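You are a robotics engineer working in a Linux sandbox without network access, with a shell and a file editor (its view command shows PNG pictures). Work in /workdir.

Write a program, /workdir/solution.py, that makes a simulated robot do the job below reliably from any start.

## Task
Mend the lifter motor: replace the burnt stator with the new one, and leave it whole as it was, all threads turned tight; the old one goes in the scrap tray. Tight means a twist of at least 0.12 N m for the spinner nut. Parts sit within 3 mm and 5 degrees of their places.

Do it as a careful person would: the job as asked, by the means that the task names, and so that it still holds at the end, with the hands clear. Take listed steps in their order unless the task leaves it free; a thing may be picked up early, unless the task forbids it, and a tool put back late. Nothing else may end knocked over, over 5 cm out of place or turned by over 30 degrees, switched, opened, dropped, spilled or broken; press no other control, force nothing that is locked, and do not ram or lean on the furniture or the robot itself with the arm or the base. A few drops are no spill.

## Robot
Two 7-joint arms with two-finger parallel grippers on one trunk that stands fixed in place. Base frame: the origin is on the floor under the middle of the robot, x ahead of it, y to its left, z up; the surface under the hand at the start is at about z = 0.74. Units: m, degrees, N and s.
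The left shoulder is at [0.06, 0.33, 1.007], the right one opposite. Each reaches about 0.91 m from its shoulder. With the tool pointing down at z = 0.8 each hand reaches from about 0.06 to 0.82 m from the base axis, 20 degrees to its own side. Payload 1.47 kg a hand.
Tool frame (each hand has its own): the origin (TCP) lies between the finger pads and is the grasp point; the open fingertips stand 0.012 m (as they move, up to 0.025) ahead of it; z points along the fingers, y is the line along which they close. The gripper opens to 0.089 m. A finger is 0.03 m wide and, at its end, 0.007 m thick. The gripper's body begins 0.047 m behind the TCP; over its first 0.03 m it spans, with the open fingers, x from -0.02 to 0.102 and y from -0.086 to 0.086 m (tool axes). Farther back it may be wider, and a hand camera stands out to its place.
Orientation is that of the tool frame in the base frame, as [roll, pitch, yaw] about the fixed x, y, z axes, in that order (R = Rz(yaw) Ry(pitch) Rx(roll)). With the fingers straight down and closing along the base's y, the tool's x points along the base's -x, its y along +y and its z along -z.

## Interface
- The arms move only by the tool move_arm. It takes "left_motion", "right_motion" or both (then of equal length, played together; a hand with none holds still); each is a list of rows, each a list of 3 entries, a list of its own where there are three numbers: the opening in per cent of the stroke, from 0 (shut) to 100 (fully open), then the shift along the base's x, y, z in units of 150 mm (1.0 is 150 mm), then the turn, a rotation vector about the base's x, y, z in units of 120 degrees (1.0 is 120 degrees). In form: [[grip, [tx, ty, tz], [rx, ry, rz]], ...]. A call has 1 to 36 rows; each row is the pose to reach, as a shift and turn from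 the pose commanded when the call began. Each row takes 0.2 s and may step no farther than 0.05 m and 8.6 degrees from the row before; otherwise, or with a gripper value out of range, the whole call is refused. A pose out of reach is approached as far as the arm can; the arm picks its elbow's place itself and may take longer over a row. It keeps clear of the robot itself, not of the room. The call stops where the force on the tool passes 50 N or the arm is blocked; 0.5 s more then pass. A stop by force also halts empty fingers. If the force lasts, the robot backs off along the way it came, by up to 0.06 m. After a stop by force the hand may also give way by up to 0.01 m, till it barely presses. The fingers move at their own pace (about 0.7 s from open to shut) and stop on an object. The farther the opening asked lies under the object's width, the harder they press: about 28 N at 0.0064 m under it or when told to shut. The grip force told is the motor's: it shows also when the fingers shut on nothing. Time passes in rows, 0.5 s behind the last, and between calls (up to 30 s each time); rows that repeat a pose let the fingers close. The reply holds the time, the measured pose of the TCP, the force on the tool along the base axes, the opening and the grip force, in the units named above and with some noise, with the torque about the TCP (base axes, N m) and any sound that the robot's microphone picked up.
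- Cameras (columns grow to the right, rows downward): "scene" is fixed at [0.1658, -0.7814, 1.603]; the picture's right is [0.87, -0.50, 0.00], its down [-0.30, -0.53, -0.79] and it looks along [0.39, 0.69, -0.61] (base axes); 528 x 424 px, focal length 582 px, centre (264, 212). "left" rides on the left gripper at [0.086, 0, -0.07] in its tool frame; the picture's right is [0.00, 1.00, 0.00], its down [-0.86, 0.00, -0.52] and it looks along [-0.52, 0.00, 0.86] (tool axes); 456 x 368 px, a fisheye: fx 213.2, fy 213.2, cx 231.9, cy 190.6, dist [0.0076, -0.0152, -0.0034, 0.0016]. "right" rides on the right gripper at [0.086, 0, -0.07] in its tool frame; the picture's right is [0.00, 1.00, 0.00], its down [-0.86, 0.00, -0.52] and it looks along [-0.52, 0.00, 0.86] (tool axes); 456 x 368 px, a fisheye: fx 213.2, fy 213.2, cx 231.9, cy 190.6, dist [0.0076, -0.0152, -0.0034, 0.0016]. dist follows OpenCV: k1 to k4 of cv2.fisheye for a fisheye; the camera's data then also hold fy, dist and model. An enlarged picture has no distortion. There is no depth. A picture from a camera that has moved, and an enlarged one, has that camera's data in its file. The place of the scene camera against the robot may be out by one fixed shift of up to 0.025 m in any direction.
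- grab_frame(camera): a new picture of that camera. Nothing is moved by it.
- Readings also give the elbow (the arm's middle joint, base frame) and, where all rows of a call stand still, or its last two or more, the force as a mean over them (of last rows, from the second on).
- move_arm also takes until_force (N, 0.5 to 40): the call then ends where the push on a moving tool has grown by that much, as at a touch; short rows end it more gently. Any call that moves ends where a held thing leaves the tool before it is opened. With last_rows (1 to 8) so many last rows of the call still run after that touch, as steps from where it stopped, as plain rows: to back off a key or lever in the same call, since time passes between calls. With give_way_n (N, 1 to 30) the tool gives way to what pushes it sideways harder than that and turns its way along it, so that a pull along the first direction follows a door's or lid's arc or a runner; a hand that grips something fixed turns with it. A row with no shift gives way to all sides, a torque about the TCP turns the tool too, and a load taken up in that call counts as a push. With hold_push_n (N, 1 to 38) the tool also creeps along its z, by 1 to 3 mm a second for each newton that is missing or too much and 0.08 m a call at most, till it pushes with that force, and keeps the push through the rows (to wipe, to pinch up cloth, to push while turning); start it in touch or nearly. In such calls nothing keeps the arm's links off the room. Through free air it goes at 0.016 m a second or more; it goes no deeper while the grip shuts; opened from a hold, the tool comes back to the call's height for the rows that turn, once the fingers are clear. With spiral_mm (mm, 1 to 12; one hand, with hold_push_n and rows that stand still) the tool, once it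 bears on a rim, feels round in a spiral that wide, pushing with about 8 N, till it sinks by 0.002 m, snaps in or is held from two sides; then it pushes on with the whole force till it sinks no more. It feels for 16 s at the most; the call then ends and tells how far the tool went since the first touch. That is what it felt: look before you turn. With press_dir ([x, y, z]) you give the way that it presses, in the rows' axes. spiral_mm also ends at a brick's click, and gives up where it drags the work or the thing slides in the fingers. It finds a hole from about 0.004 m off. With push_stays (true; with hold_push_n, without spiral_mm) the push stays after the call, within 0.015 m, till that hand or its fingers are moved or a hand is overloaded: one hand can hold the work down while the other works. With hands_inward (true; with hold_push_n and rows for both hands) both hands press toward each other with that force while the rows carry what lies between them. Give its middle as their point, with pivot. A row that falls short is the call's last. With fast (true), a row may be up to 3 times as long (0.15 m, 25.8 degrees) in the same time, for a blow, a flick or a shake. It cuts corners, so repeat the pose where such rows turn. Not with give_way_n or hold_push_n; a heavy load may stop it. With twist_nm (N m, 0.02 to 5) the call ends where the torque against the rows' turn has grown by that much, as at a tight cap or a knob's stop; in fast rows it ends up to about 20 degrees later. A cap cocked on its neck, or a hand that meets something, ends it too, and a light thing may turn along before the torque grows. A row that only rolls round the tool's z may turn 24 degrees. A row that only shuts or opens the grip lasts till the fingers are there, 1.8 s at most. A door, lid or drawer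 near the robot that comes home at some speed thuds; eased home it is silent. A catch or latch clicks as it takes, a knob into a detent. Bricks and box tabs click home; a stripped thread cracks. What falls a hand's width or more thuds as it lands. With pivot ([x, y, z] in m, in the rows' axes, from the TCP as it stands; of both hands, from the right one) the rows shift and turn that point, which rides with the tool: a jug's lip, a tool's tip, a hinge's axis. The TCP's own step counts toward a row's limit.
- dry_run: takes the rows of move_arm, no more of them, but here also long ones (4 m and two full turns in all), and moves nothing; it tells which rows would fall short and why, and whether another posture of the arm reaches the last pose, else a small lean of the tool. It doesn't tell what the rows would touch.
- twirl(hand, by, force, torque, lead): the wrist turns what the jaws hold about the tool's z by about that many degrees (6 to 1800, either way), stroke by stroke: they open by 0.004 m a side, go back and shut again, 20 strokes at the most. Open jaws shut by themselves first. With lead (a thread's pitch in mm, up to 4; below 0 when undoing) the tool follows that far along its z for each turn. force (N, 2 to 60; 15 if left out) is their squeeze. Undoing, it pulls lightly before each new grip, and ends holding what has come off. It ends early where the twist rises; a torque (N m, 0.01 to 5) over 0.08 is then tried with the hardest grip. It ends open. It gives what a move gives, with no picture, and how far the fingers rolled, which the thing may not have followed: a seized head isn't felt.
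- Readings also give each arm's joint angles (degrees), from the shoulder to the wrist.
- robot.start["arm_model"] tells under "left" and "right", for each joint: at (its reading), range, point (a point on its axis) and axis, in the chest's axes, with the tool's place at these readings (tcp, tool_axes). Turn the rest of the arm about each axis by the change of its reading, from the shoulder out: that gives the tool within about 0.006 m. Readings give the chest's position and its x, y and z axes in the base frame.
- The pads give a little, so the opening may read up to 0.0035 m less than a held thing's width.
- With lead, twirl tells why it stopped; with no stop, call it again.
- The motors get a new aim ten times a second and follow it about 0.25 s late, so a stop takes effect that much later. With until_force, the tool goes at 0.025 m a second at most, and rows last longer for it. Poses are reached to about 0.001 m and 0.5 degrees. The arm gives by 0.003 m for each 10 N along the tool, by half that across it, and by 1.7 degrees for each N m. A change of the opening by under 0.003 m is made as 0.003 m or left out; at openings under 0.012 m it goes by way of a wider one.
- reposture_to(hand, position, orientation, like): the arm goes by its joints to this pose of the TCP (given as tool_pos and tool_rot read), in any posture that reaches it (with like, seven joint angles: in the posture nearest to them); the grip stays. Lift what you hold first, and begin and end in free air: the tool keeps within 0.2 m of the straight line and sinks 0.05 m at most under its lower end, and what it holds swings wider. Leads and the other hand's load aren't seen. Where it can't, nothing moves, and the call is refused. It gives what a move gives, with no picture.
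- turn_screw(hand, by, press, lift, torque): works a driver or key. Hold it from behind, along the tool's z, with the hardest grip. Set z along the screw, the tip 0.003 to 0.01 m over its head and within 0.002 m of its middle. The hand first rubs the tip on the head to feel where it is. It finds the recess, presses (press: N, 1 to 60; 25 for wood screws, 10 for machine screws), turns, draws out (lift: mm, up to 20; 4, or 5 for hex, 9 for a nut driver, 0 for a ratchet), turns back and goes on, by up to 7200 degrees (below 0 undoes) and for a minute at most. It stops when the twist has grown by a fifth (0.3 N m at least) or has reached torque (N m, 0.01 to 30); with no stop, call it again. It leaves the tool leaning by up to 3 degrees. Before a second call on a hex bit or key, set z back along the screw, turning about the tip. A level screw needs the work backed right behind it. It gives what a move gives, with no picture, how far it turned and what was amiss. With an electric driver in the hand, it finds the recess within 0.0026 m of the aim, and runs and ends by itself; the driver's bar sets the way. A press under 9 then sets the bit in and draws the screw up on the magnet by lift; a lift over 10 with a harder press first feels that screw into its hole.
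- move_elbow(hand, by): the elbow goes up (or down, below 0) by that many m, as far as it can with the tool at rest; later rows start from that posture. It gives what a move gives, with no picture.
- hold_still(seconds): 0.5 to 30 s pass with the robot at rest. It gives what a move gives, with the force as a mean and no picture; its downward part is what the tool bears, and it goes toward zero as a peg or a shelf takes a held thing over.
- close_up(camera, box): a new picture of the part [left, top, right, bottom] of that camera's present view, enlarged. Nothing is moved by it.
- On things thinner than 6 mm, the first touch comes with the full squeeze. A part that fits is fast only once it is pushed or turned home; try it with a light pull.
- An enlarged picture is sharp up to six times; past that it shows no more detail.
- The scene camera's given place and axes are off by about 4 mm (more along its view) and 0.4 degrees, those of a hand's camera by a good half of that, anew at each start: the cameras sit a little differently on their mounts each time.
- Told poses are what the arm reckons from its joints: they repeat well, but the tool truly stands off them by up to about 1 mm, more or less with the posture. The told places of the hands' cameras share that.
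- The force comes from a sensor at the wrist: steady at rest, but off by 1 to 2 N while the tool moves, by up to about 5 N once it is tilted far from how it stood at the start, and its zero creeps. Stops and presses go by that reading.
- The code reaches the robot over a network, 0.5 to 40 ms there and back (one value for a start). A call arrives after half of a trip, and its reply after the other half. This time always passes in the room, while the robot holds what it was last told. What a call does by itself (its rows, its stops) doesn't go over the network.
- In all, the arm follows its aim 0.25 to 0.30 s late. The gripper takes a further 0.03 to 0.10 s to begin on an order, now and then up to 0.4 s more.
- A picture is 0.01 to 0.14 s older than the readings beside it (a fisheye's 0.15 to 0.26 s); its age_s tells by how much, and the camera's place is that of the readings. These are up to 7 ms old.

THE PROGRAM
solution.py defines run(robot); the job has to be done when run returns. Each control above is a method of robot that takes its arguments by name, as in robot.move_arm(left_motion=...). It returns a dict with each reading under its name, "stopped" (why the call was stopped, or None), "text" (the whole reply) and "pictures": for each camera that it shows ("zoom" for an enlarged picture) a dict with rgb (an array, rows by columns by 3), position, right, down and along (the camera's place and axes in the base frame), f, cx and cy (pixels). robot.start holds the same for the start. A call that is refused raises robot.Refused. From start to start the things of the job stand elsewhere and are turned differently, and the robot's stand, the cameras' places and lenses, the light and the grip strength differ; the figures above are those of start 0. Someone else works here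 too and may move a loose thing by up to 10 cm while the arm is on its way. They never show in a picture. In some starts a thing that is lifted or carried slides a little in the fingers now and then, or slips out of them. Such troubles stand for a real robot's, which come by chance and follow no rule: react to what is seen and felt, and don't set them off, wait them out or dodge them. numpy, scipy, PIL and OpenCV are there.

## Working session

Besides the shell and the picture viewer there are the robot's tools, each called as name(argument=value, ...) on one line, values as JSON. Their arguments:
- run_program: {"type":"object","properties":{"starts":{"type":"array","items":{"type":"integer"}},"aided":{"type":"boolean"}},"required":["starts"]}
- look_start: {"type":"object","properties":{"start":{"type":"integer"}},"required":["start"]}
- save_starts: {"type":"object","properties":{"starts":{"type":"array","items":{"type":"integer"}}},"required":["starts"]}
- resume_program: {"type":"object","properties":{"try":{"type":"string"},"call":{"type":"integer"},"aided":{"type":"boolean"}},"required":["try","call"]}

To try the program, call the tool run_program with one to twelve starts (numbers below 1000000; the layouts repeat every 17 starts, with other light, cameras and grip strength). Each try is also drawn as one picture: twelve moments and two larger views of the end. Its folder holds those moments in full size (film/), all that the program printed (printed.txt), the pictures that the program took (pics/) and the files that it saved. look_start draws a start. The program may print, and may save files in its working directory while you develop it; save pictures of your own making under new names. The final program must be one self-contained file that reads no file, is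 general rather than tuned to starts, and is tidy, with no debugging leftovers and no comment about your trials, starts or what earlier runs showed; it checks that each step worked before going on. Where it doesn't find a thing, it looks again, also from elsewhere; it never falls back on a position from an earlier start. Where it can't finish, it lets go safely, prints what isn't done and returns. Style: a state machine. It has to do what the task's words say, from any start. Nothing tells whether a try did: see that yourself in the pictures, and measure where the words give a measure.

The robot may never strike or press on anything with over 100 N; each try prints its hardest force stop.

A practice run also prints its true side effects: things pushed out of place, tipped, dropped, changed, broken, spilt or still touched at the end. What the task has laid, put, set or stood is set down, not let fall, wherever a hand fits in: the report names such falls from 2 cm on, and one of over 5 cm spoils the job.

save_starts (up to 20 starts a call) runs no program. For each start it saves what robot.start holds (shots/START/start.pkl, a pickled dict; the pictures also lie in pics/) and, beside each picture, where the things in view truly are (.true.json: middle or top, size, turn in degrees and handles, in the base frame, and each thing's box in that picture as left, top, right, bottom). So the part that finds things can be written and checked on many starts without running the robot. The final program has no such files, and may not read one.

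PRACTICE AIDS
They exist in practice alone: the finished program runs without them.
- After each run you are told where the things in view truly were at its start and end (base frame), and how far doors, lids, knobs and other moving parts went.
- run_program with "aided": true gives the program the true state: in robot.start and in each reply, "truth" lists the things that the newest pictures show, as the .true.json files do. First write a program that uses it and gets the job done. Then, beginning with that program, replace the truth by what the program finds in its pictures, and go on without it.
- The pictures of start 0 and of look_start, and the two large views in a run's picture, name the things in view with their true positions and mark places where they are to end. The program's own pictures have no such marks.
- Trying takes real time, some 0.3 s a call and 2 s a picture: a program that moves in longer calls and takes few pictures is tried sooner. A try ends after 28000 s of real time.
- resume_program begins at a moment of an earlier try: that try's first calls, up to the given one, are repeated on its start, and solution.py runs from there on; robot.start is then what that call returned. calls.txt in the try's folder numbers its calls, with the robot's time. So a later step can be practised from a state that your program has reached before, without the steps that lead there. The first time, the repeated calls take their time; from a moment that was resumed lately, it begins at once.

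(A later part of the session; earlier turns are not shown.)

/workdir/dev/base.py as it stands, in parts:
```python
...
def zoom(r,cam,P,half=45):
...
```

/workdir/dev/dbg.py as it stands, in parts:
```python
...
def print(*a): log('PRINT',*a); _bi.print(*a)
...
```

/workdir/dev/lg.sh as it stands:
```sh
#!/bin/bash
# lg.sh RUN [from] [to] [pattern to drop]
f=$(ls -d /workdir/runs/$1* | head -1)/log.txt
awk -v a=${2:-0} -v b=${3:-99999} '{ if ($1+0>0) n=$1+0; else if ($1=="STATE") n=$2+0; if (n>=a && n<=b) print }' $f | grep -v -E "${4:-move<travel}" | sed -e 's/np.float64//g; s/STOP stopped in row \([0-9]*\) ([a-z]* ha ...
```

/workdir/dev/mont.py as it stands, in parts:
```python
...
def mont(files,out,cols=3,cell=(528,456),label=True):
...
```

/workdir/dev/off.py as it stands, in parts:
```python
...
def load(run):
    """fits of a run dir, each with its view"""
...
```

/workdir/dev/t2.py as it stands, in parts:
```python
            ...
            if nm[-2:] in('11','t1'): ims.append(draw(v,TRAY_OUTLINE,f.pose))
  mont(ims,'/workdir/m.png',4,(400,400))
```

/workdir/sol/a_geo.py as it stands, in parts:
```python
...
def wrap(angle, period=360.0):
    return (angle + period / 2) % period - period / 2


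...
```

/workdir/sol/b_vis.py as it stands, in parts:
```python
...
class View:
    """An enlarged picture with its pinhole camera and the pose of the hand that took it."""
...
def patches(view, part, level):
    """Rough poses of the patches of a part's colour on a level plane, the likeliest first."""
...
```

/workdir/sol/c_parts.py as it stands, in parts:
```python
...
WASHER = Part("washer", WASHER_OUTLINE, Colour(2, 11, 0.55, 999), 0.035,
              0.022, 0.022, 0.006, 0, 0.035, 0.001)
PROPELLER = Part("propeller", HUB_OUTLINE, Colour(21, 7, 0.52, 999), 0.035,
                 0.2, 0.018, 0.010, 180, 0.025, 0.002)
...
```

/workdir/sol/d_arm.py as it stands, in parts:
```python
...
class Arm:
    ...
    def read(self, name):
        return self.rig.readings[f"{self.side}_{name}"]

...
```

View /workdir/runs/020_start14/film.png

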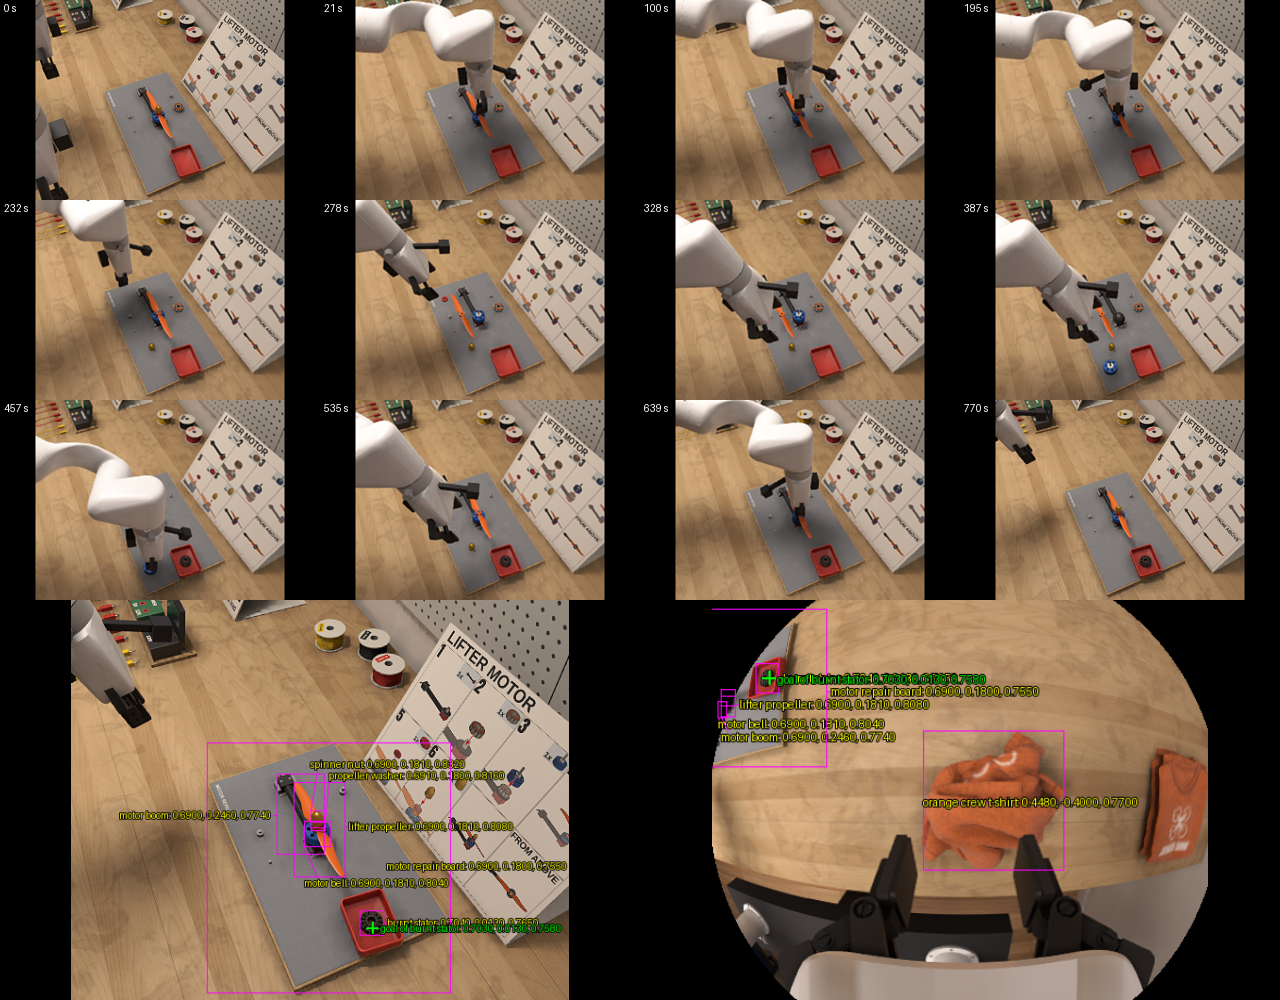

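```bash
cd /workdir; for s in 0 13; do echo == $s; grep -E "STATE|PLAN|PRINT|FIT.*propeller" runs/020_start$s/log.txt | sed -e 's/np.float64//g; s/  */ /g' | cut -c1-150 | head -42; done
```

```text
== 0
STATE 0 SURVEY scrap tray t 0.0
STATE 21 UNSCREW spinner nut t 25.0
 PLAN spinner nut ((20.2), 'left', 'head', -30, 'lean', 0, 'turn', (0.0))
 PLAN spinner nut ((20.2), 'left', 'head', -30, 'lean', 0, 'turn', (0.0))
 PLAN spinner nut ((20.3), 'left', 'head', -30, 'lean', 0, 'turn', (0.0))
STATE 51 LIFT_OFF washer t 217.5
 PLAN washer ((13.7), 'left', 'head', -30, 'lean', 0, 'turn', (0.0))
STATE 66 LIFT_OFF propeller t 249.9
 PLAN propeller ((31.7), 'left', 'head', 268, 'lean', 0, 'turn', (0.0))
 76 FIT measure_hold propeller 0.71 [0.6403 0.0307 0.8436] tilt 0.6 yaw 89.2 moved [0.3 0.3 0.1] err [ 0.3 -0.3 0.6] true tilt 0 yaw -89.0
 79 FIT measure_hold propeller 0.77 [0.69 0.0808 0.7767] tilt 0.9 yaw 89.7 moved [-0. 0.1 -0.1] err [ 0. -0.3 0.7] true tilt 0 yaw -89.0
STATE 82 PULL_OFF bell t 280.8
 PLAN bell ((55.9), 'right', 'head', 30, 'lean', 45, 'turn', (0.0))
STATE 107 SCRAP burnt stator t 335.7
 112 FIT sight propeller 0.93 [0.6738 0.1356 0.7541] tilt 0.8 yaw 87.6 moved [ 0.5 -1.9 0.1] err [1.8 0.6 0.1] true tilt 0 yaw -91.0
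 PLAN burnt stator ((18.9), 'right', 'head', 30, 'lean', 0, 'turn', (-120.0))
STATE 129 FIT new stator t 374.0
 PLAN new stator ((0.7), 'right', 'head', 28, 'lean', 0, 'turn', (0.0))
STATE 151 FIT bell t 411.6
 PLAN bell ((14.4), 'left', 'head', -15, 'lean', 0, 'turn', (0.0))
PRINT Setback while trying to fit the bell: it does not snap home.
STATE 186 FIT bell t 469.7
 PLAN bell ((17.1), 'left', 'head', 1, 'lean', 0, 'turn', (0.0))
STATE 211 FIT propeller t 507.7
 PLAN propeller None
 PLAN propeller None
PRINT Setback while trying to fit the propeller: no hand has room to take the propeller.
STATE 215 FIT propeller t 512.5
 PLAN propeller None
 PLAN propeller None
PRINT Setback while trying to fit the propeller: no hand has room to take the propeller.
STATE 217 FIT propeller t 512.5
 PLAN propeller None
 PLAN propeller None
PRINT Setback while trying to fit the propeller: no hand has room to take the propeller.
STATE 219 FIT propeller t 512.5
 PLAN propeller None
 PLAN propeller None
PRINT Setback while trying to fit the propeller: no hand has room to take the propeller.
STATE 221 FIT propeller t 512.5
 PLAN propeller None
 PLAN propeller None
== 13
STATE 0 SURVEY scrap tray t 0.0
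STATE 24 UNSCREW spinner nut t 29.6
 PLAN spinner nut ((21.3), 'left', 'head', -15, 'lean', 0, 'turn', (0.0))
 PLAN spinner nut ((21.3), 'left', 'head', -15, 'lean', 0, 'turn', (0.0))
 PLAN spinner nut ((21.7), 'left', 'head', -15, 'lean', 0, 'turn', (0.0))
STATE 61 LIFT_OFF washer t 229.4
 PLAN washer ((14.1), 'left', 'head', -15, 'lean', 0, 'turn', (0.0))
STATE 82 LIFT_OFF propeller t 271.4
 PLAN propeller ((32.3), 'left', 'head', 268, 'lean', 0, 'turn', (0.0))
 100 FIT measure_hold propeller 0.76 [0.6902 0.0802 0.8434] tilt 0.8 yaw 89.0 moved [-0.2 -0. -0. ] err [0.2 0.2 0.4] true tilt 0 yaw -90.0
 103 FIT measure_hold propeller 0.77 [0.6502 0.141 0.7762] tilt 1.0 yaw 89.7 moved [-0. 0.3 -0.1] err [ 0.2 -0.1 0.2] true tilt 0 yaw -89.0
STATE 106 PULL_OFF bell t 311.7
 PLAN bell ((56.1), 'right', 'head', 30, 'lean', 45, 'turn', (0.0))
STATE 137 SCRAP burnt stator t 375.7
 PLAN burnt stator ((35.2), 'left', 'head', -30, 'lean', 30, 'turn', (-60.0))
STATE 161 FIT new stator t 418.8
 172 FIT sight propeller 0.92 [0.6455 0.1909 0.748 ] tilt 12.9 yaw 87.5 moved [ 1.6 2.2 -6.1] err [ 1.8 2.1 -6.2] true tilt 0 yaw -94.0
 PLAN new stator ((24.4), 'right', 'head', 265, 'lean', 15, 'turn', (120.0))
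STATE 192 FIT bell t 469.7
 197 FIT sight propeller 0.25 [0.6386 0.1305 0.7537] tilt 18.7 yaw 83.0 moved [-3.8 -9.5 0.1] err [ -5. -56. -0.6] true tilt 0 yaw -94.0
 198 FIT sight propeller 0.25 [0.6455 0.2293 0.7547] tilt 34.6 yaw 80.1 moved [ -0.2 -12.7 1.1] err [ 2.1 38.5 -0.2] true tilt 0 yaw -94.0
 199 FIT sight propeller 0.39 [ 0.8215 -0.0163 0.7548] tilt 44.9 yaw 88.8 moved [-3.4 -3.6 1.2] err [ 180. -201.1 -0.6] true tilt 0 yaw -94.0
 203 FIT sight propeller 0.33 [0.6373 0.1268 0.7532] tilt 20.0 yaw 89.9 moved [-5.2 -1.6 -0.4] err [ -5.7 -62.9 -1.1] true tilt 0 yaw -94.0
 207 FIT sight propeller 0.95 [0.645 0.1852 0.7489] tilt 12.1 yaw 86.2 moved [ 2.6 3.7 -4.7] err [ 1.2 -2.1 -5.2] true tilt 0 yaw -94.0
 PLAN bell ((15.2), 'left', 'head', 0, 'lean', 0, 'turn', (0.0))
STATE 227 FIT propeller t 517.3
 232 FIT sight propeller 0.25 [0.639 0.1368 0.7536] tilt 17.4 yaw 83.1 moved [-3.2 -2.3 -0.4] err [ -4.8 -52.5 -0.6] true tilt 0 yaw -94.0
 233 FIT sight propeller 0.26 [0.6457 0.23 0.7532] tilt 16.2 yaw 80.0 moved [ -0.2 -11.7 -0.8] err [ 2.4 40.7 -1. ] true tilt 0 yaw -94.0
 234 FIT sight propeller 0.44 [ 0.8216 -0.017 0.7557] tilt 42.8 yaw 90.5 moved [-3. -4. 1.7] err [ 181.5 -203.1 0.4] true tilt 0 yaw -94.0
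 238 FIT sight propeller 0.33 [0.638 0.1303 0.7551] tilt 36.1 yaw 89.3 moved [-4.4 0.8 1.1] err [ -5.2 -60.7 0.1] true tilt 0 yaw -94.0
 242 FIT sight propeller 0.92 [0.6446 0.1852 0.7494] tilt 12.2 yaw 85.8 moved [ 2.9 3.9 -4.6] err [ 0.9 -2.1 -4.7] true tilt 0 yaw -94.0
 PLAN propeller None
 PLAN propeller None
PRINT Setback while trying to fit the propeller: no hand has room to take the propeller.
STATE 245 FIT propeller t 533.9
 PLAN propeller None
 PLAN propeller None
PRINT Setback while trying to fit the propeller: no hand has room to take the propeller.
STATE 247 FIT propeller t 533.9
 250 FIT sight propeller 0.25 [0.6393 0.1373 0.7544] tilt 16.4 yaw 82.8 moved [-3.1 -1.7 0.4] err [ -4.6 -51.9 0.2] true tilt 0 yaw -94.0
 251 FIT sight propeller 0.27 [0.6459 0.2301 0.7536] tilt 17.7 yaw 80.4 moved [ -0.3 -11.9 -0.4] err [ 2.7 40.6 -0.6] true tilt 0 yaw -94.0
 255 FIT sight propeller 0.30 [0.6429 0.1131 0.7551] tilt 38.7 yaw 89.6 moved [ 0.1 -16.1 1.1] err [ -3.2 -75.3 0. ] true tilt 0 yaw -94.0
```

```bash
cd /workdir; grep -h -E "HOLD" runs/020_start*/log.txt | awk '{print}' | python3 -c "
import sys,re
for l in sys.stdin:
    m=re.search(r'shift \[(.*)\] turn (.*)',l); v=[float(x) for x in m.group(1).split()]
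    if max(map(abs,v))>1.0 or float(m.group(2))>2.2: print(l.strip())
" | head -30; for s in 0 1 2 4 9 11 13 14; do echo $s $(grep -c HOLD runs/020_start$s/log.txt) $(grep -c "feel<slide_on" runs/020_start$s/log.txt); done; grep -n -E "PRINT|STATE" runs/020_start1/log.txt | cut -c1-100
```

```text
HOLD washer shift [-0.3  0.2 -1.8] turn 1.7
HOLD spinner nut shift [-0.6  0.   1.8] turn 0.2
HOLD burnt stator shift [-2.1 -0.1  2.3] turn 0.1
HOLD spinner nut shift [0.2 0.2 1.1] turn 0.1
HOLD spinner nut shift [ 0.4 -0.2  1.2] turn 0.1
HOLD spinner nut shift [ 1.4 -0.   0. ] turn 0.0
HOLD propeller shift [1.1 0.3 0. ] turn 0.0
HOLD bell shift [-1.6  0.2 -0. ] turn 0.0
0 16 3
1 25 14
2 28 9
4 22 9
9 14 2
11 20 5
13 14 2
14 20 6
1:STATE 0 SURVEY scrap tray t 0.0
18:STATE 21 UNSCREW spinner nut t 25.8
53:STATE 51 LIFT_OFF washer t 213.8
71:STATE 66 LIFT_OFF propeller t 246.4
90:STATE 84 PULL_OFF bell t 278.1
120:STATE 113 SCRAP burnt stator t 337.5
141:STATE 131 SCRAP burnt stator t 372.9
154:PRINT Setback while trying to lay the burnt stator in the scrap tray: the right arm stopped in r
155:STATE 143 SCRAP burnt stator t 395.3
181:STATE 167 FIT new stator t 436.4
205:STATE 188 FIT bell t 473.4
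235:STATE 216 FIT propeller t 515.2
261:STATE 242 FIT washer t 550.6
310:PRINT Setback while trying to fit the washer: it does not slide on.
319:STATE 296 FIT washer t 662.1
345:STATE 319 FIT spinner nut t 704.2
373:STATE 344 TIGHTEN spinner nut t 791.7
390:STATE 358 INSPECT spinner nut t 912.4
397:PRINT The motor is mended, and the burnt stator lies in the scrap tray.
```

```bash
cd /workdir; W=175 dev/lg.sh 020_start1 113 166 'move<reach|grasp|HOLD|lower<reach|feel<reach'; W=150 dev/lg.sh 020_start1 247 312 'move<|grasp|lower<reach|feel<reach'
```

```text
 113 move<set_down<park R 5 [0.6433, 0.0566, 0.8449] [180.0, -45.0, 30.1] J7 40.9 F [-0.27, -0.14, -0.09] g 0.0552 
STATE 113 SCRAP burnt stator t 337.5
 114 move<travel<travel R 15 [0.4797, -0.36, 0.9996] [-180.0, -14.8, 0.2] J7 -4.6 F [-0.31, -0.31, -0.09] g 0.0552 
 115 move<travel<overlook L 9 [0.6135, 0.2096, 0.9827] [179.7, -25.0, -12.1] J7 0.2 F [0.24, 0.0, 0.57] g 0.0888 
 PLAN burnt stator None
 117 move<travel<overlook L 4 [0.6134, 0.2096, 0.9827] [179.7, -25.0, -12.1] J7 0.2 F [-0.02, 0.34, 0.43] g 0.0888 
 PLAN burnt stator ((7.1), 'left', 'head', -15, 'lean', 0, 'turn', (0.0))
 119 move<travel<reach L 8 [0.7404, 0.1813, 0.8439] [179.9, 0.0, -15.0] J7 0.2 F [-0.06, 0.29, 0.24] g 0.048 
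 120 FIT measure_motor burnt stator 0.72 [0.7401 0.1818 0.7777] tilt 0.1 yaw 0.1 moved [ 0.2 0.6 -0.1] err [-0.9 0.8 -0.3] tt 0 yaw -90.0
 124 feel<lift<take L 13 [0.74, 0.1819, 0.8444] [179.9, -0.1, -15.5] J7 -0.4 F [0.02, 0.28, -0.27] g 0.0336 {'uf': 8} 
 125 FIT measure_hold burnt stator 0.71 [0.7403 0.1816 0.8174] tilt 0.2 yaw -0.5 moved [ 0.4 -0.3 0.4] err [0.3 0.6 0.4] tt 0 yaw -90.0
 126 move<travel<set_down L 9 [0.6508, 0.0018, 0.8443] [179.8, 0.1, -59.9] J7 -24.3 F [-0.24, 0.26, -0.2] g 0.0336 
 127 feel<lower<set_down L 14 [0.6506, 0.0017, 0.8033] [179.8, 0.1, -59.9] J7 -23.8 F [-0.21, 0.15, -0.17] g 0.0336 {'uf': 6} 
 128 FIT measure_hold burnt stator 0.78 [0.6504 0.0014 0.7762] tilt 0.5 yaw -44.9 moved [ 0.3 -0.3 0.3] err [0.5 1.3 0.2] tt 0 yaw -135.0
 129 feel<set_down<park L 25 [0.6505, 0.0014, 0.7811] [179.8, 0.1, -59.9] J7 -23.6 F [-0.1, 0.1, 0.6] g 0.0336 {'uf': 3} TOUCH19
 130 grip<release<set_down L 4 [0.6506, 0.0014, 0.7811] [179.8, 0.1, -59.9] J7 -23.6 F [-0.05, 0.12, 0.39] g 0.048 
 131 move<set_down<park L 5 [0.6505, 0.002, 0.8441] [179.8, 0.1, -59.9] J7 -24.3 F [-0.39, 0.38, 0.55] g 0.048 
STATE 131 SCRAP burnt stator t 372.9
 132 move<travel<overlook L 13 [0.6128, 0.2095, 0.9839] [179.7, -24.9, -12.3] J7 0.1 F [-0.15, 0.44, 0.5] g 0.0888 
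 PLAN burnt stator ((45.8), 'right', 'head', 75, 'lean', 15, 'turn', (150.0))
 134 move<travel<travel L 9 [0.48, 0.3593, 0.9999] [179.6, -14.8, -0.1] J7 -6.7 F [-0.54, 0.32, 0.31] g 0.0888 
 135 move<travel<reach R 14 [0.6495, -0.0013, 0.8438] [-179.8, -14.8, 75.3] J7 -52.2 F [0.15, 0.1, -0.1] g 0.048 
 136 FIT sight burnt stator 0.92 [ 0.6503 -0.0005 0.7537] tilt 0.0 yaw -44.9 moved [-0.1 -1.5 -0. ] err [ 0.3 -0.5 -0.3] tt 0 yaw -135.0
 139 FIT sight burnt stator 0.92 [0.6505 0. 0.7542] tilt 0.1 yaw -44.7 moved [0.2 0.5 0.6] err [0.5 0. 0.2] tt 0 yaw -135.0
 143 move<lift<take R 5 [0.6498, -0.0021, 0.8451] [-179.9, -14.8, 75.7] J7 -52.5 F [-0.4, -0.27, 0.01] g 0.0 STOP stopped in row 5 (right hand): the held thing left the tool; 
PRINT Setback while trying to lay the burnt stator in the scrap tray: the right arm stopped in row 5 (right hand): the held thing left the tool; the commanded pose is now the 
STATE 143 SCRAP burnt stator t 395.3
 144 move<travel<travel R 14 [0.4806, -0.3602, 0.9996] [-179.7, -14.6, 0.4] J7 -5.5 F [-0.4, -0.5, -0.02] g 0.0 
 145 move<travel<overlook L 9 [0.6128, 0.2093, 0.9832] [179.5, -24.8, -12.1] J7 -0.2 F [0.07, 0.0, 0.45] g 0.0888 
 148 FIT sight burnt stator 0.97 [ 0.6539 -0.0016 0.7538] tilt 0.6 yaw 90.1 moved [-0.1 -1.4 0.1] err [-0.2 0.4 -0.2] tt 0 yaw -135.0
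 PLAN burnt stator ((45.4), 'right', 'head', 90, 'lean', 15, 'turn', (-105.0))
 149 move<travel<travel L 9 [0.48, 0.3593, 1.0001] [179.7, -15.0, -0.3] J7 -6.7 F [-0.63, 0.4, 0.38] g 0.0888 
 150 move<travel<reach R 15 [0.6538, -0.004, 0.8445] [-179.8, -15.0, 90.7] J7 -69.0 F [0.18, 0.12, -0.07] g 0.0473 
 151 FIT sight burnt stator 0.97 [ 0.6534 -0.0023 0.7536] tilt 0.2 yaw 75.4 moved [-0.4 -0.7 -0.2] err [-0.6 -0.3 -0.4] tt 0 yaw -135.0
 154 FIT sight burnt stator 0.95 [ 0.6535 -0.0024 0.754 ] tilt 0.1 yaw 75.1 moved [ 0.1 -0.1 0.4] err [-0.5 -0.3 0. ] tt 0 yaw -135.0
 158 move<lift<take R 5 [0.6537, -0.0053, 0.8444] [-179.8, -14.7, 90.3] J7 -68.3 F [-0.42, -0.46, -0.38] g 0.0336 
 159 FIT measure_hold burnt stator 0.84 [ 0.6536 -0.0027 0.8133] tilt 0.6 yaw 75.4 moved [ 0.1 0.1 -0.4] err [-0.4 0.3 -0.7] tt 0 yaw -135.0
 160 move<travel<stand_back R 12 [0.7057, -0.0859, 0.8449] [-171.2, -19.5, 30.2] J7 -26.6 F [-0.08, -0.28, -0.44] g 0.0336 
 161 FIT sight scrap tray 0.67 [ 0.7514 -0.0541 0.75 ] tilt 9.8 yaw 121.8 moved [ 0.9 -2.5 -0.2] err [ 0.5 -0.1 -0.1] tt 10 yaw -57.0
 162 move<travel<set_down R 5 [0.7489, -0.0614, 0.8443] [-170.9, -19.7, 29.5] J7 -22.6 F [0.15, -0.12, -0.52] g 0.0336 
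 163 feel<lower<set_down R 13 [0.7491, -0.0613, 0.8053] [-170.9, -19.7, 29.5] J7 -24.7 F [-0.15, -0.16, -0.38] g 0.0336 {'uf': 6} 
 164 FIT measure_hold burnt stator 0.73 [ 0.751 -0.0548 0.7749] tilt 9.7 yaw 17.2 moved [-0.4 -0. -0.6] err [ 0. -0. -0.2] tt 10 yaw 167.0
 165 feel<set_down<scrap R 25 [0.7499, -0.0617, 0.7838] [-170.8, -19.7, 29.5] J7 -25.4 F [-0.1, 0.0, 0.9] g 0.0336 {'uf': 3} STOP stopped in row 18 (right hand): the force on 
 166 grip<release<set_down R 4 [0.7489, -0.0613, 0.784] [-170.9, -19.7, 29.5] J7 -25.3 F [-0.08, -0.15, 0.06] g 0.048 
 247 FIT sight washer 0.91 [0.6694 0.3115 0.7526] tilt 0.6 yaw 180.0 moved [-1.7 -2.2 -1.7] err [-0.6 1.5 -1.4] tt 0 yaw -68.0
 PLAN washer ((28.0), 'left', 'head', 105, 'lean', 0, 'turn', (0.0))
 249 FIT sight washer 0.96 [0.67 0.3103 0.7533] tilt 0.3 yaw 180.0 moved [ 0.6 -1.2 0.7] err [-0. 0.3 -0.7] tt 0 yaw -68.0
 252 FIT sight washer 0.98 [0.6699 0.3109 0.7542] tilt 0.3 yaw 180.0 moved [-0.1 0.6 0.9] err [-0.1 1. 0.2] tt 0 yaw -68.0
 257 FIT measure_hold washer 0.82 [0.6695 0.3111 0.844 ] tilt 0.3 yaw -179.9 moved [-0.1 0.1 0.3] err [-0.5 1.1 -0. ] tt 1 yaw -68.0
 HOLD washer shift [-0.1 -0. -0. ] turn 0.0
 260 FIT measure_motor bell 0.64 [0.7391 0.1816 0.781 ] tilt 0.5 yaw -1.3 moved [-0.1 -0.4 -0.3] err [-0.9 0.4 -0. ] tt 0 yaw -91.0
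 262 FIT measure_hold washer 0.50 [0.739 0.181 0.8445] tilt 0.4 yaw 0.1 moved [ 0. -0.4 0.3] err [-0. 1. -0.5] tt 0 yaw 126.0
 HOLD washer shift [ 0.2 0.1 -0. ] turn 0.0
 264 feel<slide_on<fit L 23 [0.7403, 0.1817, 0.838] [-179.6, 0.0, -74.8] J7 -54.0 F [-2.36, 0.63, 6.96] g 0.0204 {'uf': 8} 
 268 feel<slide_on<fit L 23 [0.7399, 0.1808, 0.8381] [-179.8, 0.2, -74.8] J7 -54.0 F [-1.72, 0.49, 6.65] g 0.0204 {'uf': 8} 
 272 feel<slide_on<fit L 23 [0.7398, 0.1828, 0.838] [-179.8, 0.1, -74.8] J7 -54.2 F [-2.23, 0.45, 6.44] g 0.0204 {'uf': 8} 
 276 feel<slide_on<fit L 23 [0.7405, 0.1821, 0.8382] [179.9, -0.2, -74.8] J7 -54.6 F [-1.9, 0.42, 6.61] g 0.0204 {'uf': 8} 
 280 feel<slide_on<fit L 23 [0.739, 0.1814, 0.838] [-179.8, -0.3, -74.8] J7 -54.4 F [-0.64, 0.91, 6.92] g 0.0204 {'uf': 8} 
 284 feel<slide_on<fit L 23 [0.7403, 0.1802, 0.8512] [180.0, 0.2, -74.9] J7 -54.7 F [-0.8, 0.8, 0.9] g 0.0204 {'uf': 8} TOUCH11
 287 feel<slide_on<fit L 23 [0.7391, 0.183, 0.8382] [-179.7, -0.1, -75.0] J7 -54.6 F [-1.62, -2.07, 6.76] g 0.0204 {'uf': 8} 
PRINT Setback while trying to fit the washer: it does not slide on.
 292 feel<lower<set_down L 21 [0.6797, 0.0618, 0.8023] [179.7, 0.0, -74.8] J7 -42.0 F [-0.54, 0.07, 0.15] g 0.0204 {'uf': 6} 
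 293 FIT measure_hold washer 0.67 [0.6796 0.062 0.7765] tilt 0.5 yaw 0.2 moved [ 0.1 -0. 0.2] err [-0.4 2. -0.5] tt 1 yaw 126.0
 HOLD washer shift [-0.1 -0.1 -0. ] turn 0.0
 294 feel<set_down<park L 25 [0.6804, 0.0619, 0.7793] [179.7, 0.0, -74.8] J7 -41.8 F [-0.4, 0.3, 1.2] g 0.0204 {'uf': 3} TOUCH19
 295 grip<release<set_down L 4 [0.6797, 0.0624, 0.7792] [179.7, 0.0, -74.8] J7 -41.8 F [-0.5, 0.11, 0.56] g 0.0343 
STATE 296 FIT washer t 662.1
 PLAN washer ((13.1), 'left', 'head', 0, 'lean', 0, 'turn', (0.0))
 300 FIT sight washer 0.96 [0.6797 0.0609 0.7536] tilt 0.1 yaw 0.2 moved [-0.5 -0.9 0.3] err [-0.3 0.9 -0.4] tt 0 yaw 127.0
 303 FIT sight washer 0.84 [0.6802 0.061 0.7542] tilt 0.4 yaw 0.2 moved [0.5 0.1 0.5] err [0.1 1. 0.2] tt 0 yaw 127.0
 308 FIT measure_hold washer 0.74 [0.6795 0.0611 0.8434] tilt 0.5 yaw 0.2 moved [-0.1 -0.2 -0.8] err [-0.5 1.1 -0.6] tt 1 yaw 126.0
 HOLD washer shift [0.5 0.2 0. ] turn 0.0
 310 FIT measure_motor bell 0.61 [0.739 0.1814 0.7814] tilt 0.6 yaw -1.2 moved [-0. -0.2 0.4] err [0.2 0.6 0.4] tt 0 yaw -91.0
 312 FIT measure_hold washer 0.72 [0.7379 0.1818 0.8436] tilt 0.5 yaw 0.2 moved [-0.8 -0. -0.7] err [-1. 0.9 -0.4] tt 1 yaw 126.0
 HOLD washer shift [-0.2 0. 0. ] turn 0.0
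```

```bash
cd /workdir; grep -n -E "PRINT|STATE" runs/020_start9/log.txt | cut -c1-60 | tr '\n' ';'; W=165 dev/lg.sh 020_start9 160 262 'move<reach|grasp|HOLD|lower<reach|move<travel|release|measure_hold'
```

```text
1:STATE 0 SURVEY scrap tray t 0.0;18:STATE 21 UNSCREW spinner nut t 25.0;52:STATE 50 LIFT_OFF washer t 213.9;70:STATE 65 LIFT_OFF propeller t 246.4;94:STATE 90 PULL_OFF bell t 288.8;128:STATE 124 SCRAP burnt stator t 352.4;155:STATE 151 FIT new stator t 397.2;175:PRINT Setback while trying to fit the new stator: the fi;177:STATE 174 FIT new stator t 427.1;211:STATE 208 FIT bell t 476.6;234:PRINT Setback while trying to fit the bell: the left arm;236:STATE 234 FIT bell t 510.8;273:PRINT Setback while trying to fit the bell: it does not ;285:STATE 283 FIT bell t 579.9;301:PRINT Setback while trying to fit the bell: the bell is ;302:STATE 302 FIT bell t 600.8;319:PRINT Setback while trying to fit the bell: the bell is ;320:STATE 322 FIT bell t 619.2;335:PRINT Setback while trying to fit the bell: the bell is ;336:STATE 340 FIT bell t 637.3;350:PRINT Setback while trying to fit the bell: the bell is ;352:PRINT Not done: could not fit the bell, nor do what foll; 160 FIT sight washer 0.36 [0.7412 0.1017 0.7535] tilt 37.7 yaw 91.1 moved [ 7.6 -2.2 -0. ] err [181.7 -97.3 -1.1] tt 0 yaw -75.0
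 161 FIT sight washer 0.45 [0.6413 0.0695 0.7517] tilt 48.6 yaw 176.1 moved [-0. -1.4 -1.9] err [ 80.2 -128.2 -3.4] tt 0 yaw -75.0
 165 FIT sight washer 1.00 [0.5617 0.1975 0.7498] tilt 8.3 yaw 90.0 moved [ 0.1 -1.4 -3.8] err [ 0.7 -2.1 -4.3] tt 0 yaw -75.0
 PLAN new stator ((9.5), 'right', 'head', 35, 'lean', 0, 'turn', (30.0))
 168 FIT sight new stator 0.91 [ 0.6895 -0.1516 0.7392] tilt 0.7 yaw 35.3 moved [ 2.9 -4.9 -9.4] err [ 0.4 0.3 -0.8] tt 0 yaw 95.0
 171 FIT sight new stator 0.90 [ 0.6893 -0.1514 0.7398] tilt 0.4 yaw 35.7 moved [-0.1 0.3 0.6] err [ 0.3 0.6 -0.2] tt 0 yaw 95.0
 173 feel<reach<take R 15 [0.6898, -0.1513, 0.777] [-179.6, 0.0, 36.2] J7 -0.3 F [-0.4, 0.2, 0.7] g 0.0475 {'uf': 4} STOP stopped in row 11 (right hand): the force o
PRINT Setback while trying to fit the new stator: the fingers did not get down beside the new stator.
 174 move<recover<_run_code R 5 [0.689, -0.1508, 0.8416] [-179.7, 0.0, 36.1] J7 -2.0 F [-0.25, 0.1, -0.04] g 0.0475 
STATE 174 FIT new stator t 427.1
 179 FIT sight washer 0.24 [0.721 0.0961 0.7535] tilt 33.3 yaw 179.3 moved [-15.4 0.6 -0. ] err [ 161.6 -104.3 -1. ] tt 0 yaw -75.0
 180 FIT sight washer 0.24 [0.7378 0.1513 0.7544] tilt 32.7 yaw 175.6 moved [2. 2.1 0.8] err [178.2 -47.9 -0.1] tt 0 yaw -75.0
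 184 FIT sight washer 0.36 [0.7428 0.1017 0.754 ] tilt 33.5 yaw 70.5 moved [ 6.5 -0.6 0.5] err [183.2 -97.4 -0.5] tt 0 yaw -75.0
 185 FIT sight washer 0.49 [0.6413 0.0695 0.7516] tilt 47.5 yaw 176.3 moved [-0.1 -1.8 -2. ] err [ 80.2 -128.3 -3.4] tt 0 yaw -75.0
 189 FIT sight washer 1.00 [0.5618 0.1978 0.7515] tilt 8.3 yaw 180.0 moved [-0.3 -1.1 -2. ] err [ 0.8 -1.8 -2.5] tt 0 yaw -75.0
 PLAN new stator ((23.9), 'right', 'head', 96, 'lean', 30, 'turn', (-30.0))
 192 FIT sight new stator 0.80 [ 0.6892 -0.1524 0.7381] tilt 1.6 yaw 36.0 moved [-0. -1. -1.8] err [ 0.2 -0.2 -1.9] tt 0 yaw 95.0
 195 FIT sight new stator 0.88 [ 0.6893 -0.1517 0.7392] tilt 0.7 yaw 35.5 moved [0.1 0.5 1.2] err [ 0.4 0.2 -0.8] tt 0 yaw 95.0
 197 feel<reach<take R 16 [0.6897, -0.1569, 0.7708] [-179.9, -29.9, 95.6] J7 -86.6 F [-0.02, 0.25, -0.32] g 0.0475 {'uf': 4} 
 199 move<lift<take R 5 [0.6897, -0.1568, 0.8419] [-179.8, -29.9, 95.6] J7 -83.8 F [-0.21, 0.24, -0.46] g 0.0348 
 202 FIT measure_motor post 0.93 [0.6398 0.0811 0.777 ] tilt 0.2 yaw -0.1 moved [-0.5 0.7 -0.6] 
 203 move<slide_on<fit R 5 [0.635, 0.0781, 0.8412] [-179.8, -30.1, 29.9] J7 14.5 F [0.3, 0.17, -0.62] g 0.0348 
 205 move<slide_on<fit R 4 [0.6349, 0.0785, 0.8286] [-179.8, -30.2, 29.9] J7 14.8 F [0.23, 0.13, -0.63] g 0.0348 
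 206 feel<slide_on<fit R 25 [0.635, 0.0783, 0.8086] [-179.8, -30.2, 29.9] J7 15.3 F [0.3, 0.0, 0.3] g 0.0348 {'uf': 8} STOP stopped in row 23 (right hand): the force
 208 move<fit<_run_code R 4 [0.6352, 0.0787, 0.8416] [-179.8, -30.2, 29.9] J7 14.5 F [0.18, -0.17, 0.0] g 0.0475 
STATE 208 FIT bell t 476.6
 213 FIT sight washer 0.26 [0.7355 0.1501 0.7531] tilt 34.8 yaw 178.9 moved [-1.8 0.3 0.1] err [176.2 -50.4 -1.5] tt 0 yaw -75.0
 214 FIT sight washer 0.19 [0.7301 0.0955 0.7534] tilt 34.3 yaw 88.6 moved [-5.8 -1. 0.4] err [ 170.7 -105. -1.1] tt 0 yaw -75.0
 215 FIT sight washer 0.24 [0.7301 0.1274 0.7534] tilt 36.2 yaw 135.4 moved [-7.6 4.3 0.4] err [170.9 -72.8 -1.1] tt 0 yaw -75.0
 219 FIT sight washer 0.43 [0.7424 0.1022 0.7529] tilt 34.7 yaw 91.8 moved [ 7.6 -3.7 -0.1] err [182.7 -96.8 -1.6] tt 0 yaw -75.0
 220 FIT sight washer 0.41 [0.6484 0.0891 0.7534] tilt 29.0 yaw 178.1 moved [ 6.6 17. 0.4] err [ 87.2 -109.5 -1. ] tt 0 yaw -75.0
 224 FIT sight washer 1.00 [0.5613 0.1972 0.7493] tilt 10.9 yaw -178.9 moved [-0.7 -2.4 -3.7] err [ 0.5 -2.3 -4.8] tt 0 yaw -75.0
 PLAN bell ((14.9), 'left', 'head', -30, 'lean', 0, 'turn', (0.0))
 226 FIT sight bell 0.88 [ 0.5499 -0.0903 0.7529] tilt 0.4 yaw -3.9 moved [-0.8 -0.8 0.2] err [-0.2 -0.2 -1.1] tt 0 yaw -94.0
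 229 FIT sight bell 0.88 [ 0.5499 -0.0901 0.7532] tilt 0.3 yaw -4.0 moved [0.1 0.1 0.4] err [-0.1 -0. -0.8] tt 0 yaw -94.0
 231 feel<reach<take L 15 [0.5502, -0.0896, 0.7821] [179.9, -0.3, -33.9] J7 0.7 F [-0.01, 1.02, -0.02] g 0.0548 {'uf': 4} 
 233 move<lift<take L 5 [0.5503, -0.0905, 0.8377] [-179.9, -0.2, -34.0] J7 1.6 F [-0.39, 1.23, -0.05] g 0.0175 STOP stopped in row 5 (left hand): the held thing left
PRINT Setback while trying to fit the bell: the left arm stopped in row 5 (left hand): the held thing left the tool; the commanded pose is now the measured one.
 234 grip<recover<_run_code L 4 [0.5503, -0.0905, 0.8379] [-179.9, -0.1, -34.0] J7 1.6 F [-0.23, 0.87, -0.1] g 0.0307 
STATE 234 FIT bell t 510.8
 238 FIT sight washer 0.24 [0.7251 0.0953 0.752 ] tilt 16.1 yaw 89.5 moved [-10.7 -1.1 -1.1] err [ 164.9 -105. -2.2] tt 0 yaw -75.0
 239 FIT sight washer 0.25 [0.7376 0.1512 0.7524] tilt 38.0 yaw 68.9 moved [ 2.9 -0.1 -0.6] err [178.2 -48. -2.2] tt 0 yaw -75.0
 240 FIT sight washer 0.24 [0.7316 0.1225 0.7537] tilt 32.5 yaw 44.9 moved [-6.1 -0.6 0.7] err [172.2 -77.8 -0.8] tt 0 yaw -75.0
 244 FIT sight washer 0.40 [0.7434 0.1025 0.7534] tilt 32.4 yaw 90.6 moved [ 9.9 -3.1 0.4] err [183.7 -96.6 -1.1] tt 0 yaw -75.0
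 245 FIT sight washer 0.41 [0.6486 0.0896 0.7526] tilt 28.2 yaw 167.7 moved [ 7. 18.7 -0.4] err [ 87.5 -109. -1.8] tt 0 yaw -75.0
 249 FIT sight washer 1.00 [0.5619 0.1978 0.7517] tilt 8.3 yaw 135.0 moved [ 0.1 -1.3 -1.3] err [ 0.8 -1.8 -2.3] tt 0 yaw -75.0
 252 FIT sight bell 0.90 [ 0.5513 -0.0865 0.7509] tilt 0.2 yaw 116.7 moved [-0.9 -3.3 -2.1] err [ 0.2 -3.6 -3.1] tt 0 yaw -93.0
 PLAN bell ((20.6), 'left', 'head', 27, 'lean', 0, 'turn', (0.0))
 254 FIT sight bell 0.87 [ 0.5505 -0.0838 0.7529] tilt 0.4 yaw 117.0 moved [-0.7 2.7 2. ] err [-0.6 -0.8 -1.1] tt 0 yaw -93.0
 257 FIT sight bell 0.86 [ 0.5506 -0.084 0.7535] tilt 0.3 yaw 117.0 moved [ 0.2 -0.2 0.6] err [-0.5 -1. -0.5] tt 0 yaw -93.0
 259 feel<reach<take L 16 [0.5508, -0.0841, 0.7819] [-179.7, -0.3, 26.8] J7 61.2 F [0.13, 0.98, 0.11] g 0.0548 {'uf': 4} 
 261 move<lift<take L 5 [0.55, -0.0839, 0.8374] [-179.7, -0.3, 27.3] J7 62.4 F [-0.19, 1.1, -0.17] g 0.042 
```

```bash
cd /workdir; cat >> dev/off.py <<'EOF'
def pic(run,n):
    d=glob.glob('/workdir/runs/%s'%run)[0]
    calls=[int(l.split()[0]) for l in open(d+'/calls.txt') if 'close_up' in l]
    f=dict(zip(calls,sorted(glob.glob(d+'/pics/*zoom.png'))))[n]
    p=json.load(open(f[:-3]+'json')); p['rgb']=cv2.imread(f)[:,:,::-1]
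    return View(p,np.array(p['position']),None)
EOF
cat > dev/t4.py <<'EOF'
exec(open('/workdir/dev/off.py').read())
ims=[]
for run,n,part in (('020_start9',210,WASHER),('020_start13',194,PROPELLER)):
    v=pic(run,n); im=np.clip(v.rgb[:,:,::-1],0,255).astype(np.uint8).copy(); ims.append(im)
    hue,s,val=cv2.split(cv2.cvtColor(v.rgb,cv2.COLOR_RGB2HSV)); c=part.colour
    m=(np.abs(wrap(hue-c.hue))<=c.spread)&(s>=c.saturation); im=im.copy(); im[m]=(0,255,0); ims.append(im)
    print(v.size,[p.pos for p in patches(v,part,0.757)])
mont(ims,'/workdir/m.png',2,(620,500))
EOF
python dev/t4.py
```

```text
Traceback (most recent call last):
  File "/workdir/dev/t4.py", line 4, in <module>
    v=pic(run,n); im=np.clip(v.rgb[:,:,::-1],0,255).astype(np.uint8).copy(); ims.append(im)
  File "<string>", line 26, in pic
KeyError: 210
```

View /workdir/m.png

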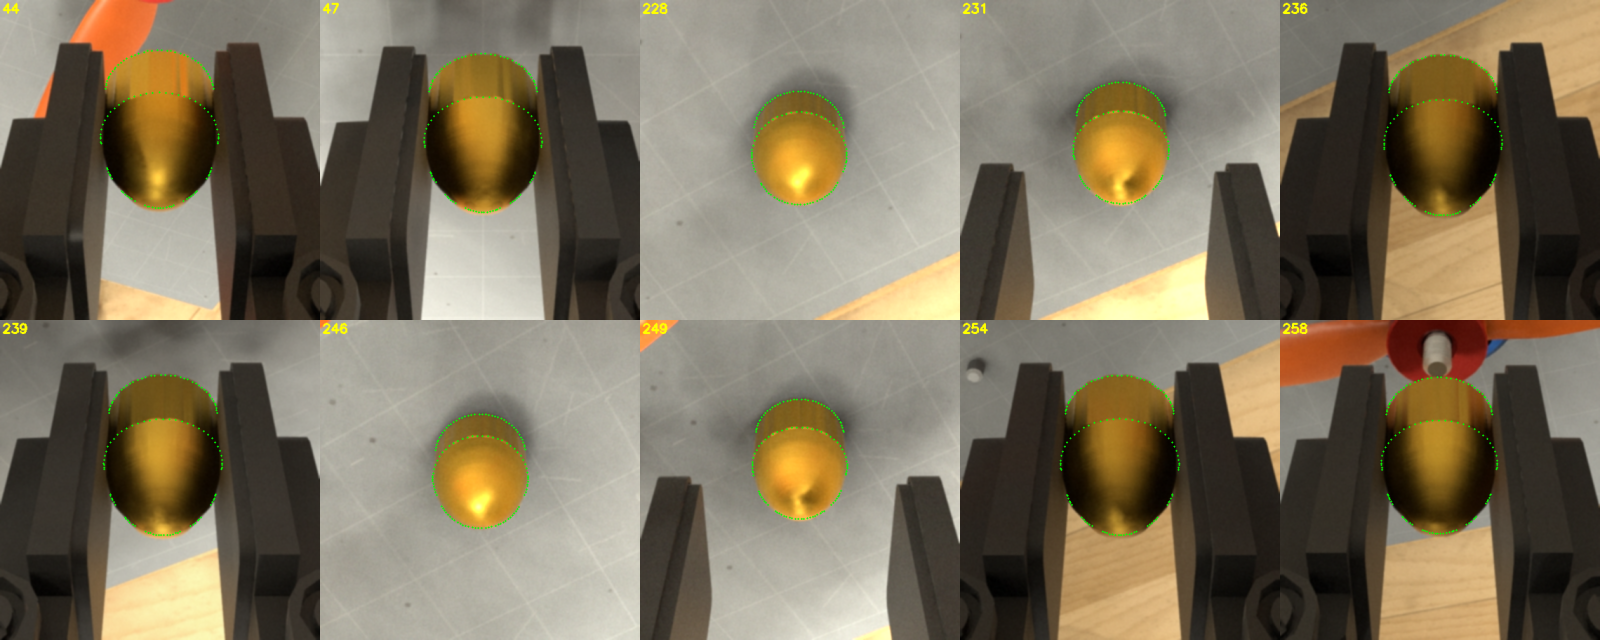

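```bash
cd /workdir; sed -i "s/f=dict(zip(calls,sorted(glob.glob(d+'\/pics\/\*zoom.png'))))\[n\]/f=dict(zip(calls,sorted(glob.glob(d+'\/pics\/*zoom.png'))))[min(c for c in calls if c>=n)]/" dev/off.py; sed -i 's/210,WASHER/209,WASHER/; s/194,PROP/193,PROP/' dev/t4.py; python dev/t4.py
```

```text
[456 456] [array([0.7349, 0.1503, 0.757 ]), array([0.7353, 0.0982, 0.757 ]), array([0.7363, 0.1237, 0.757 ])]
[456 456] [array([0.6426, 0.1385, 0.757 ]), array([0.6465, 0.2424, 0.757 ]), array([ 0.8263, -0.0152,  0.757 ])]
```

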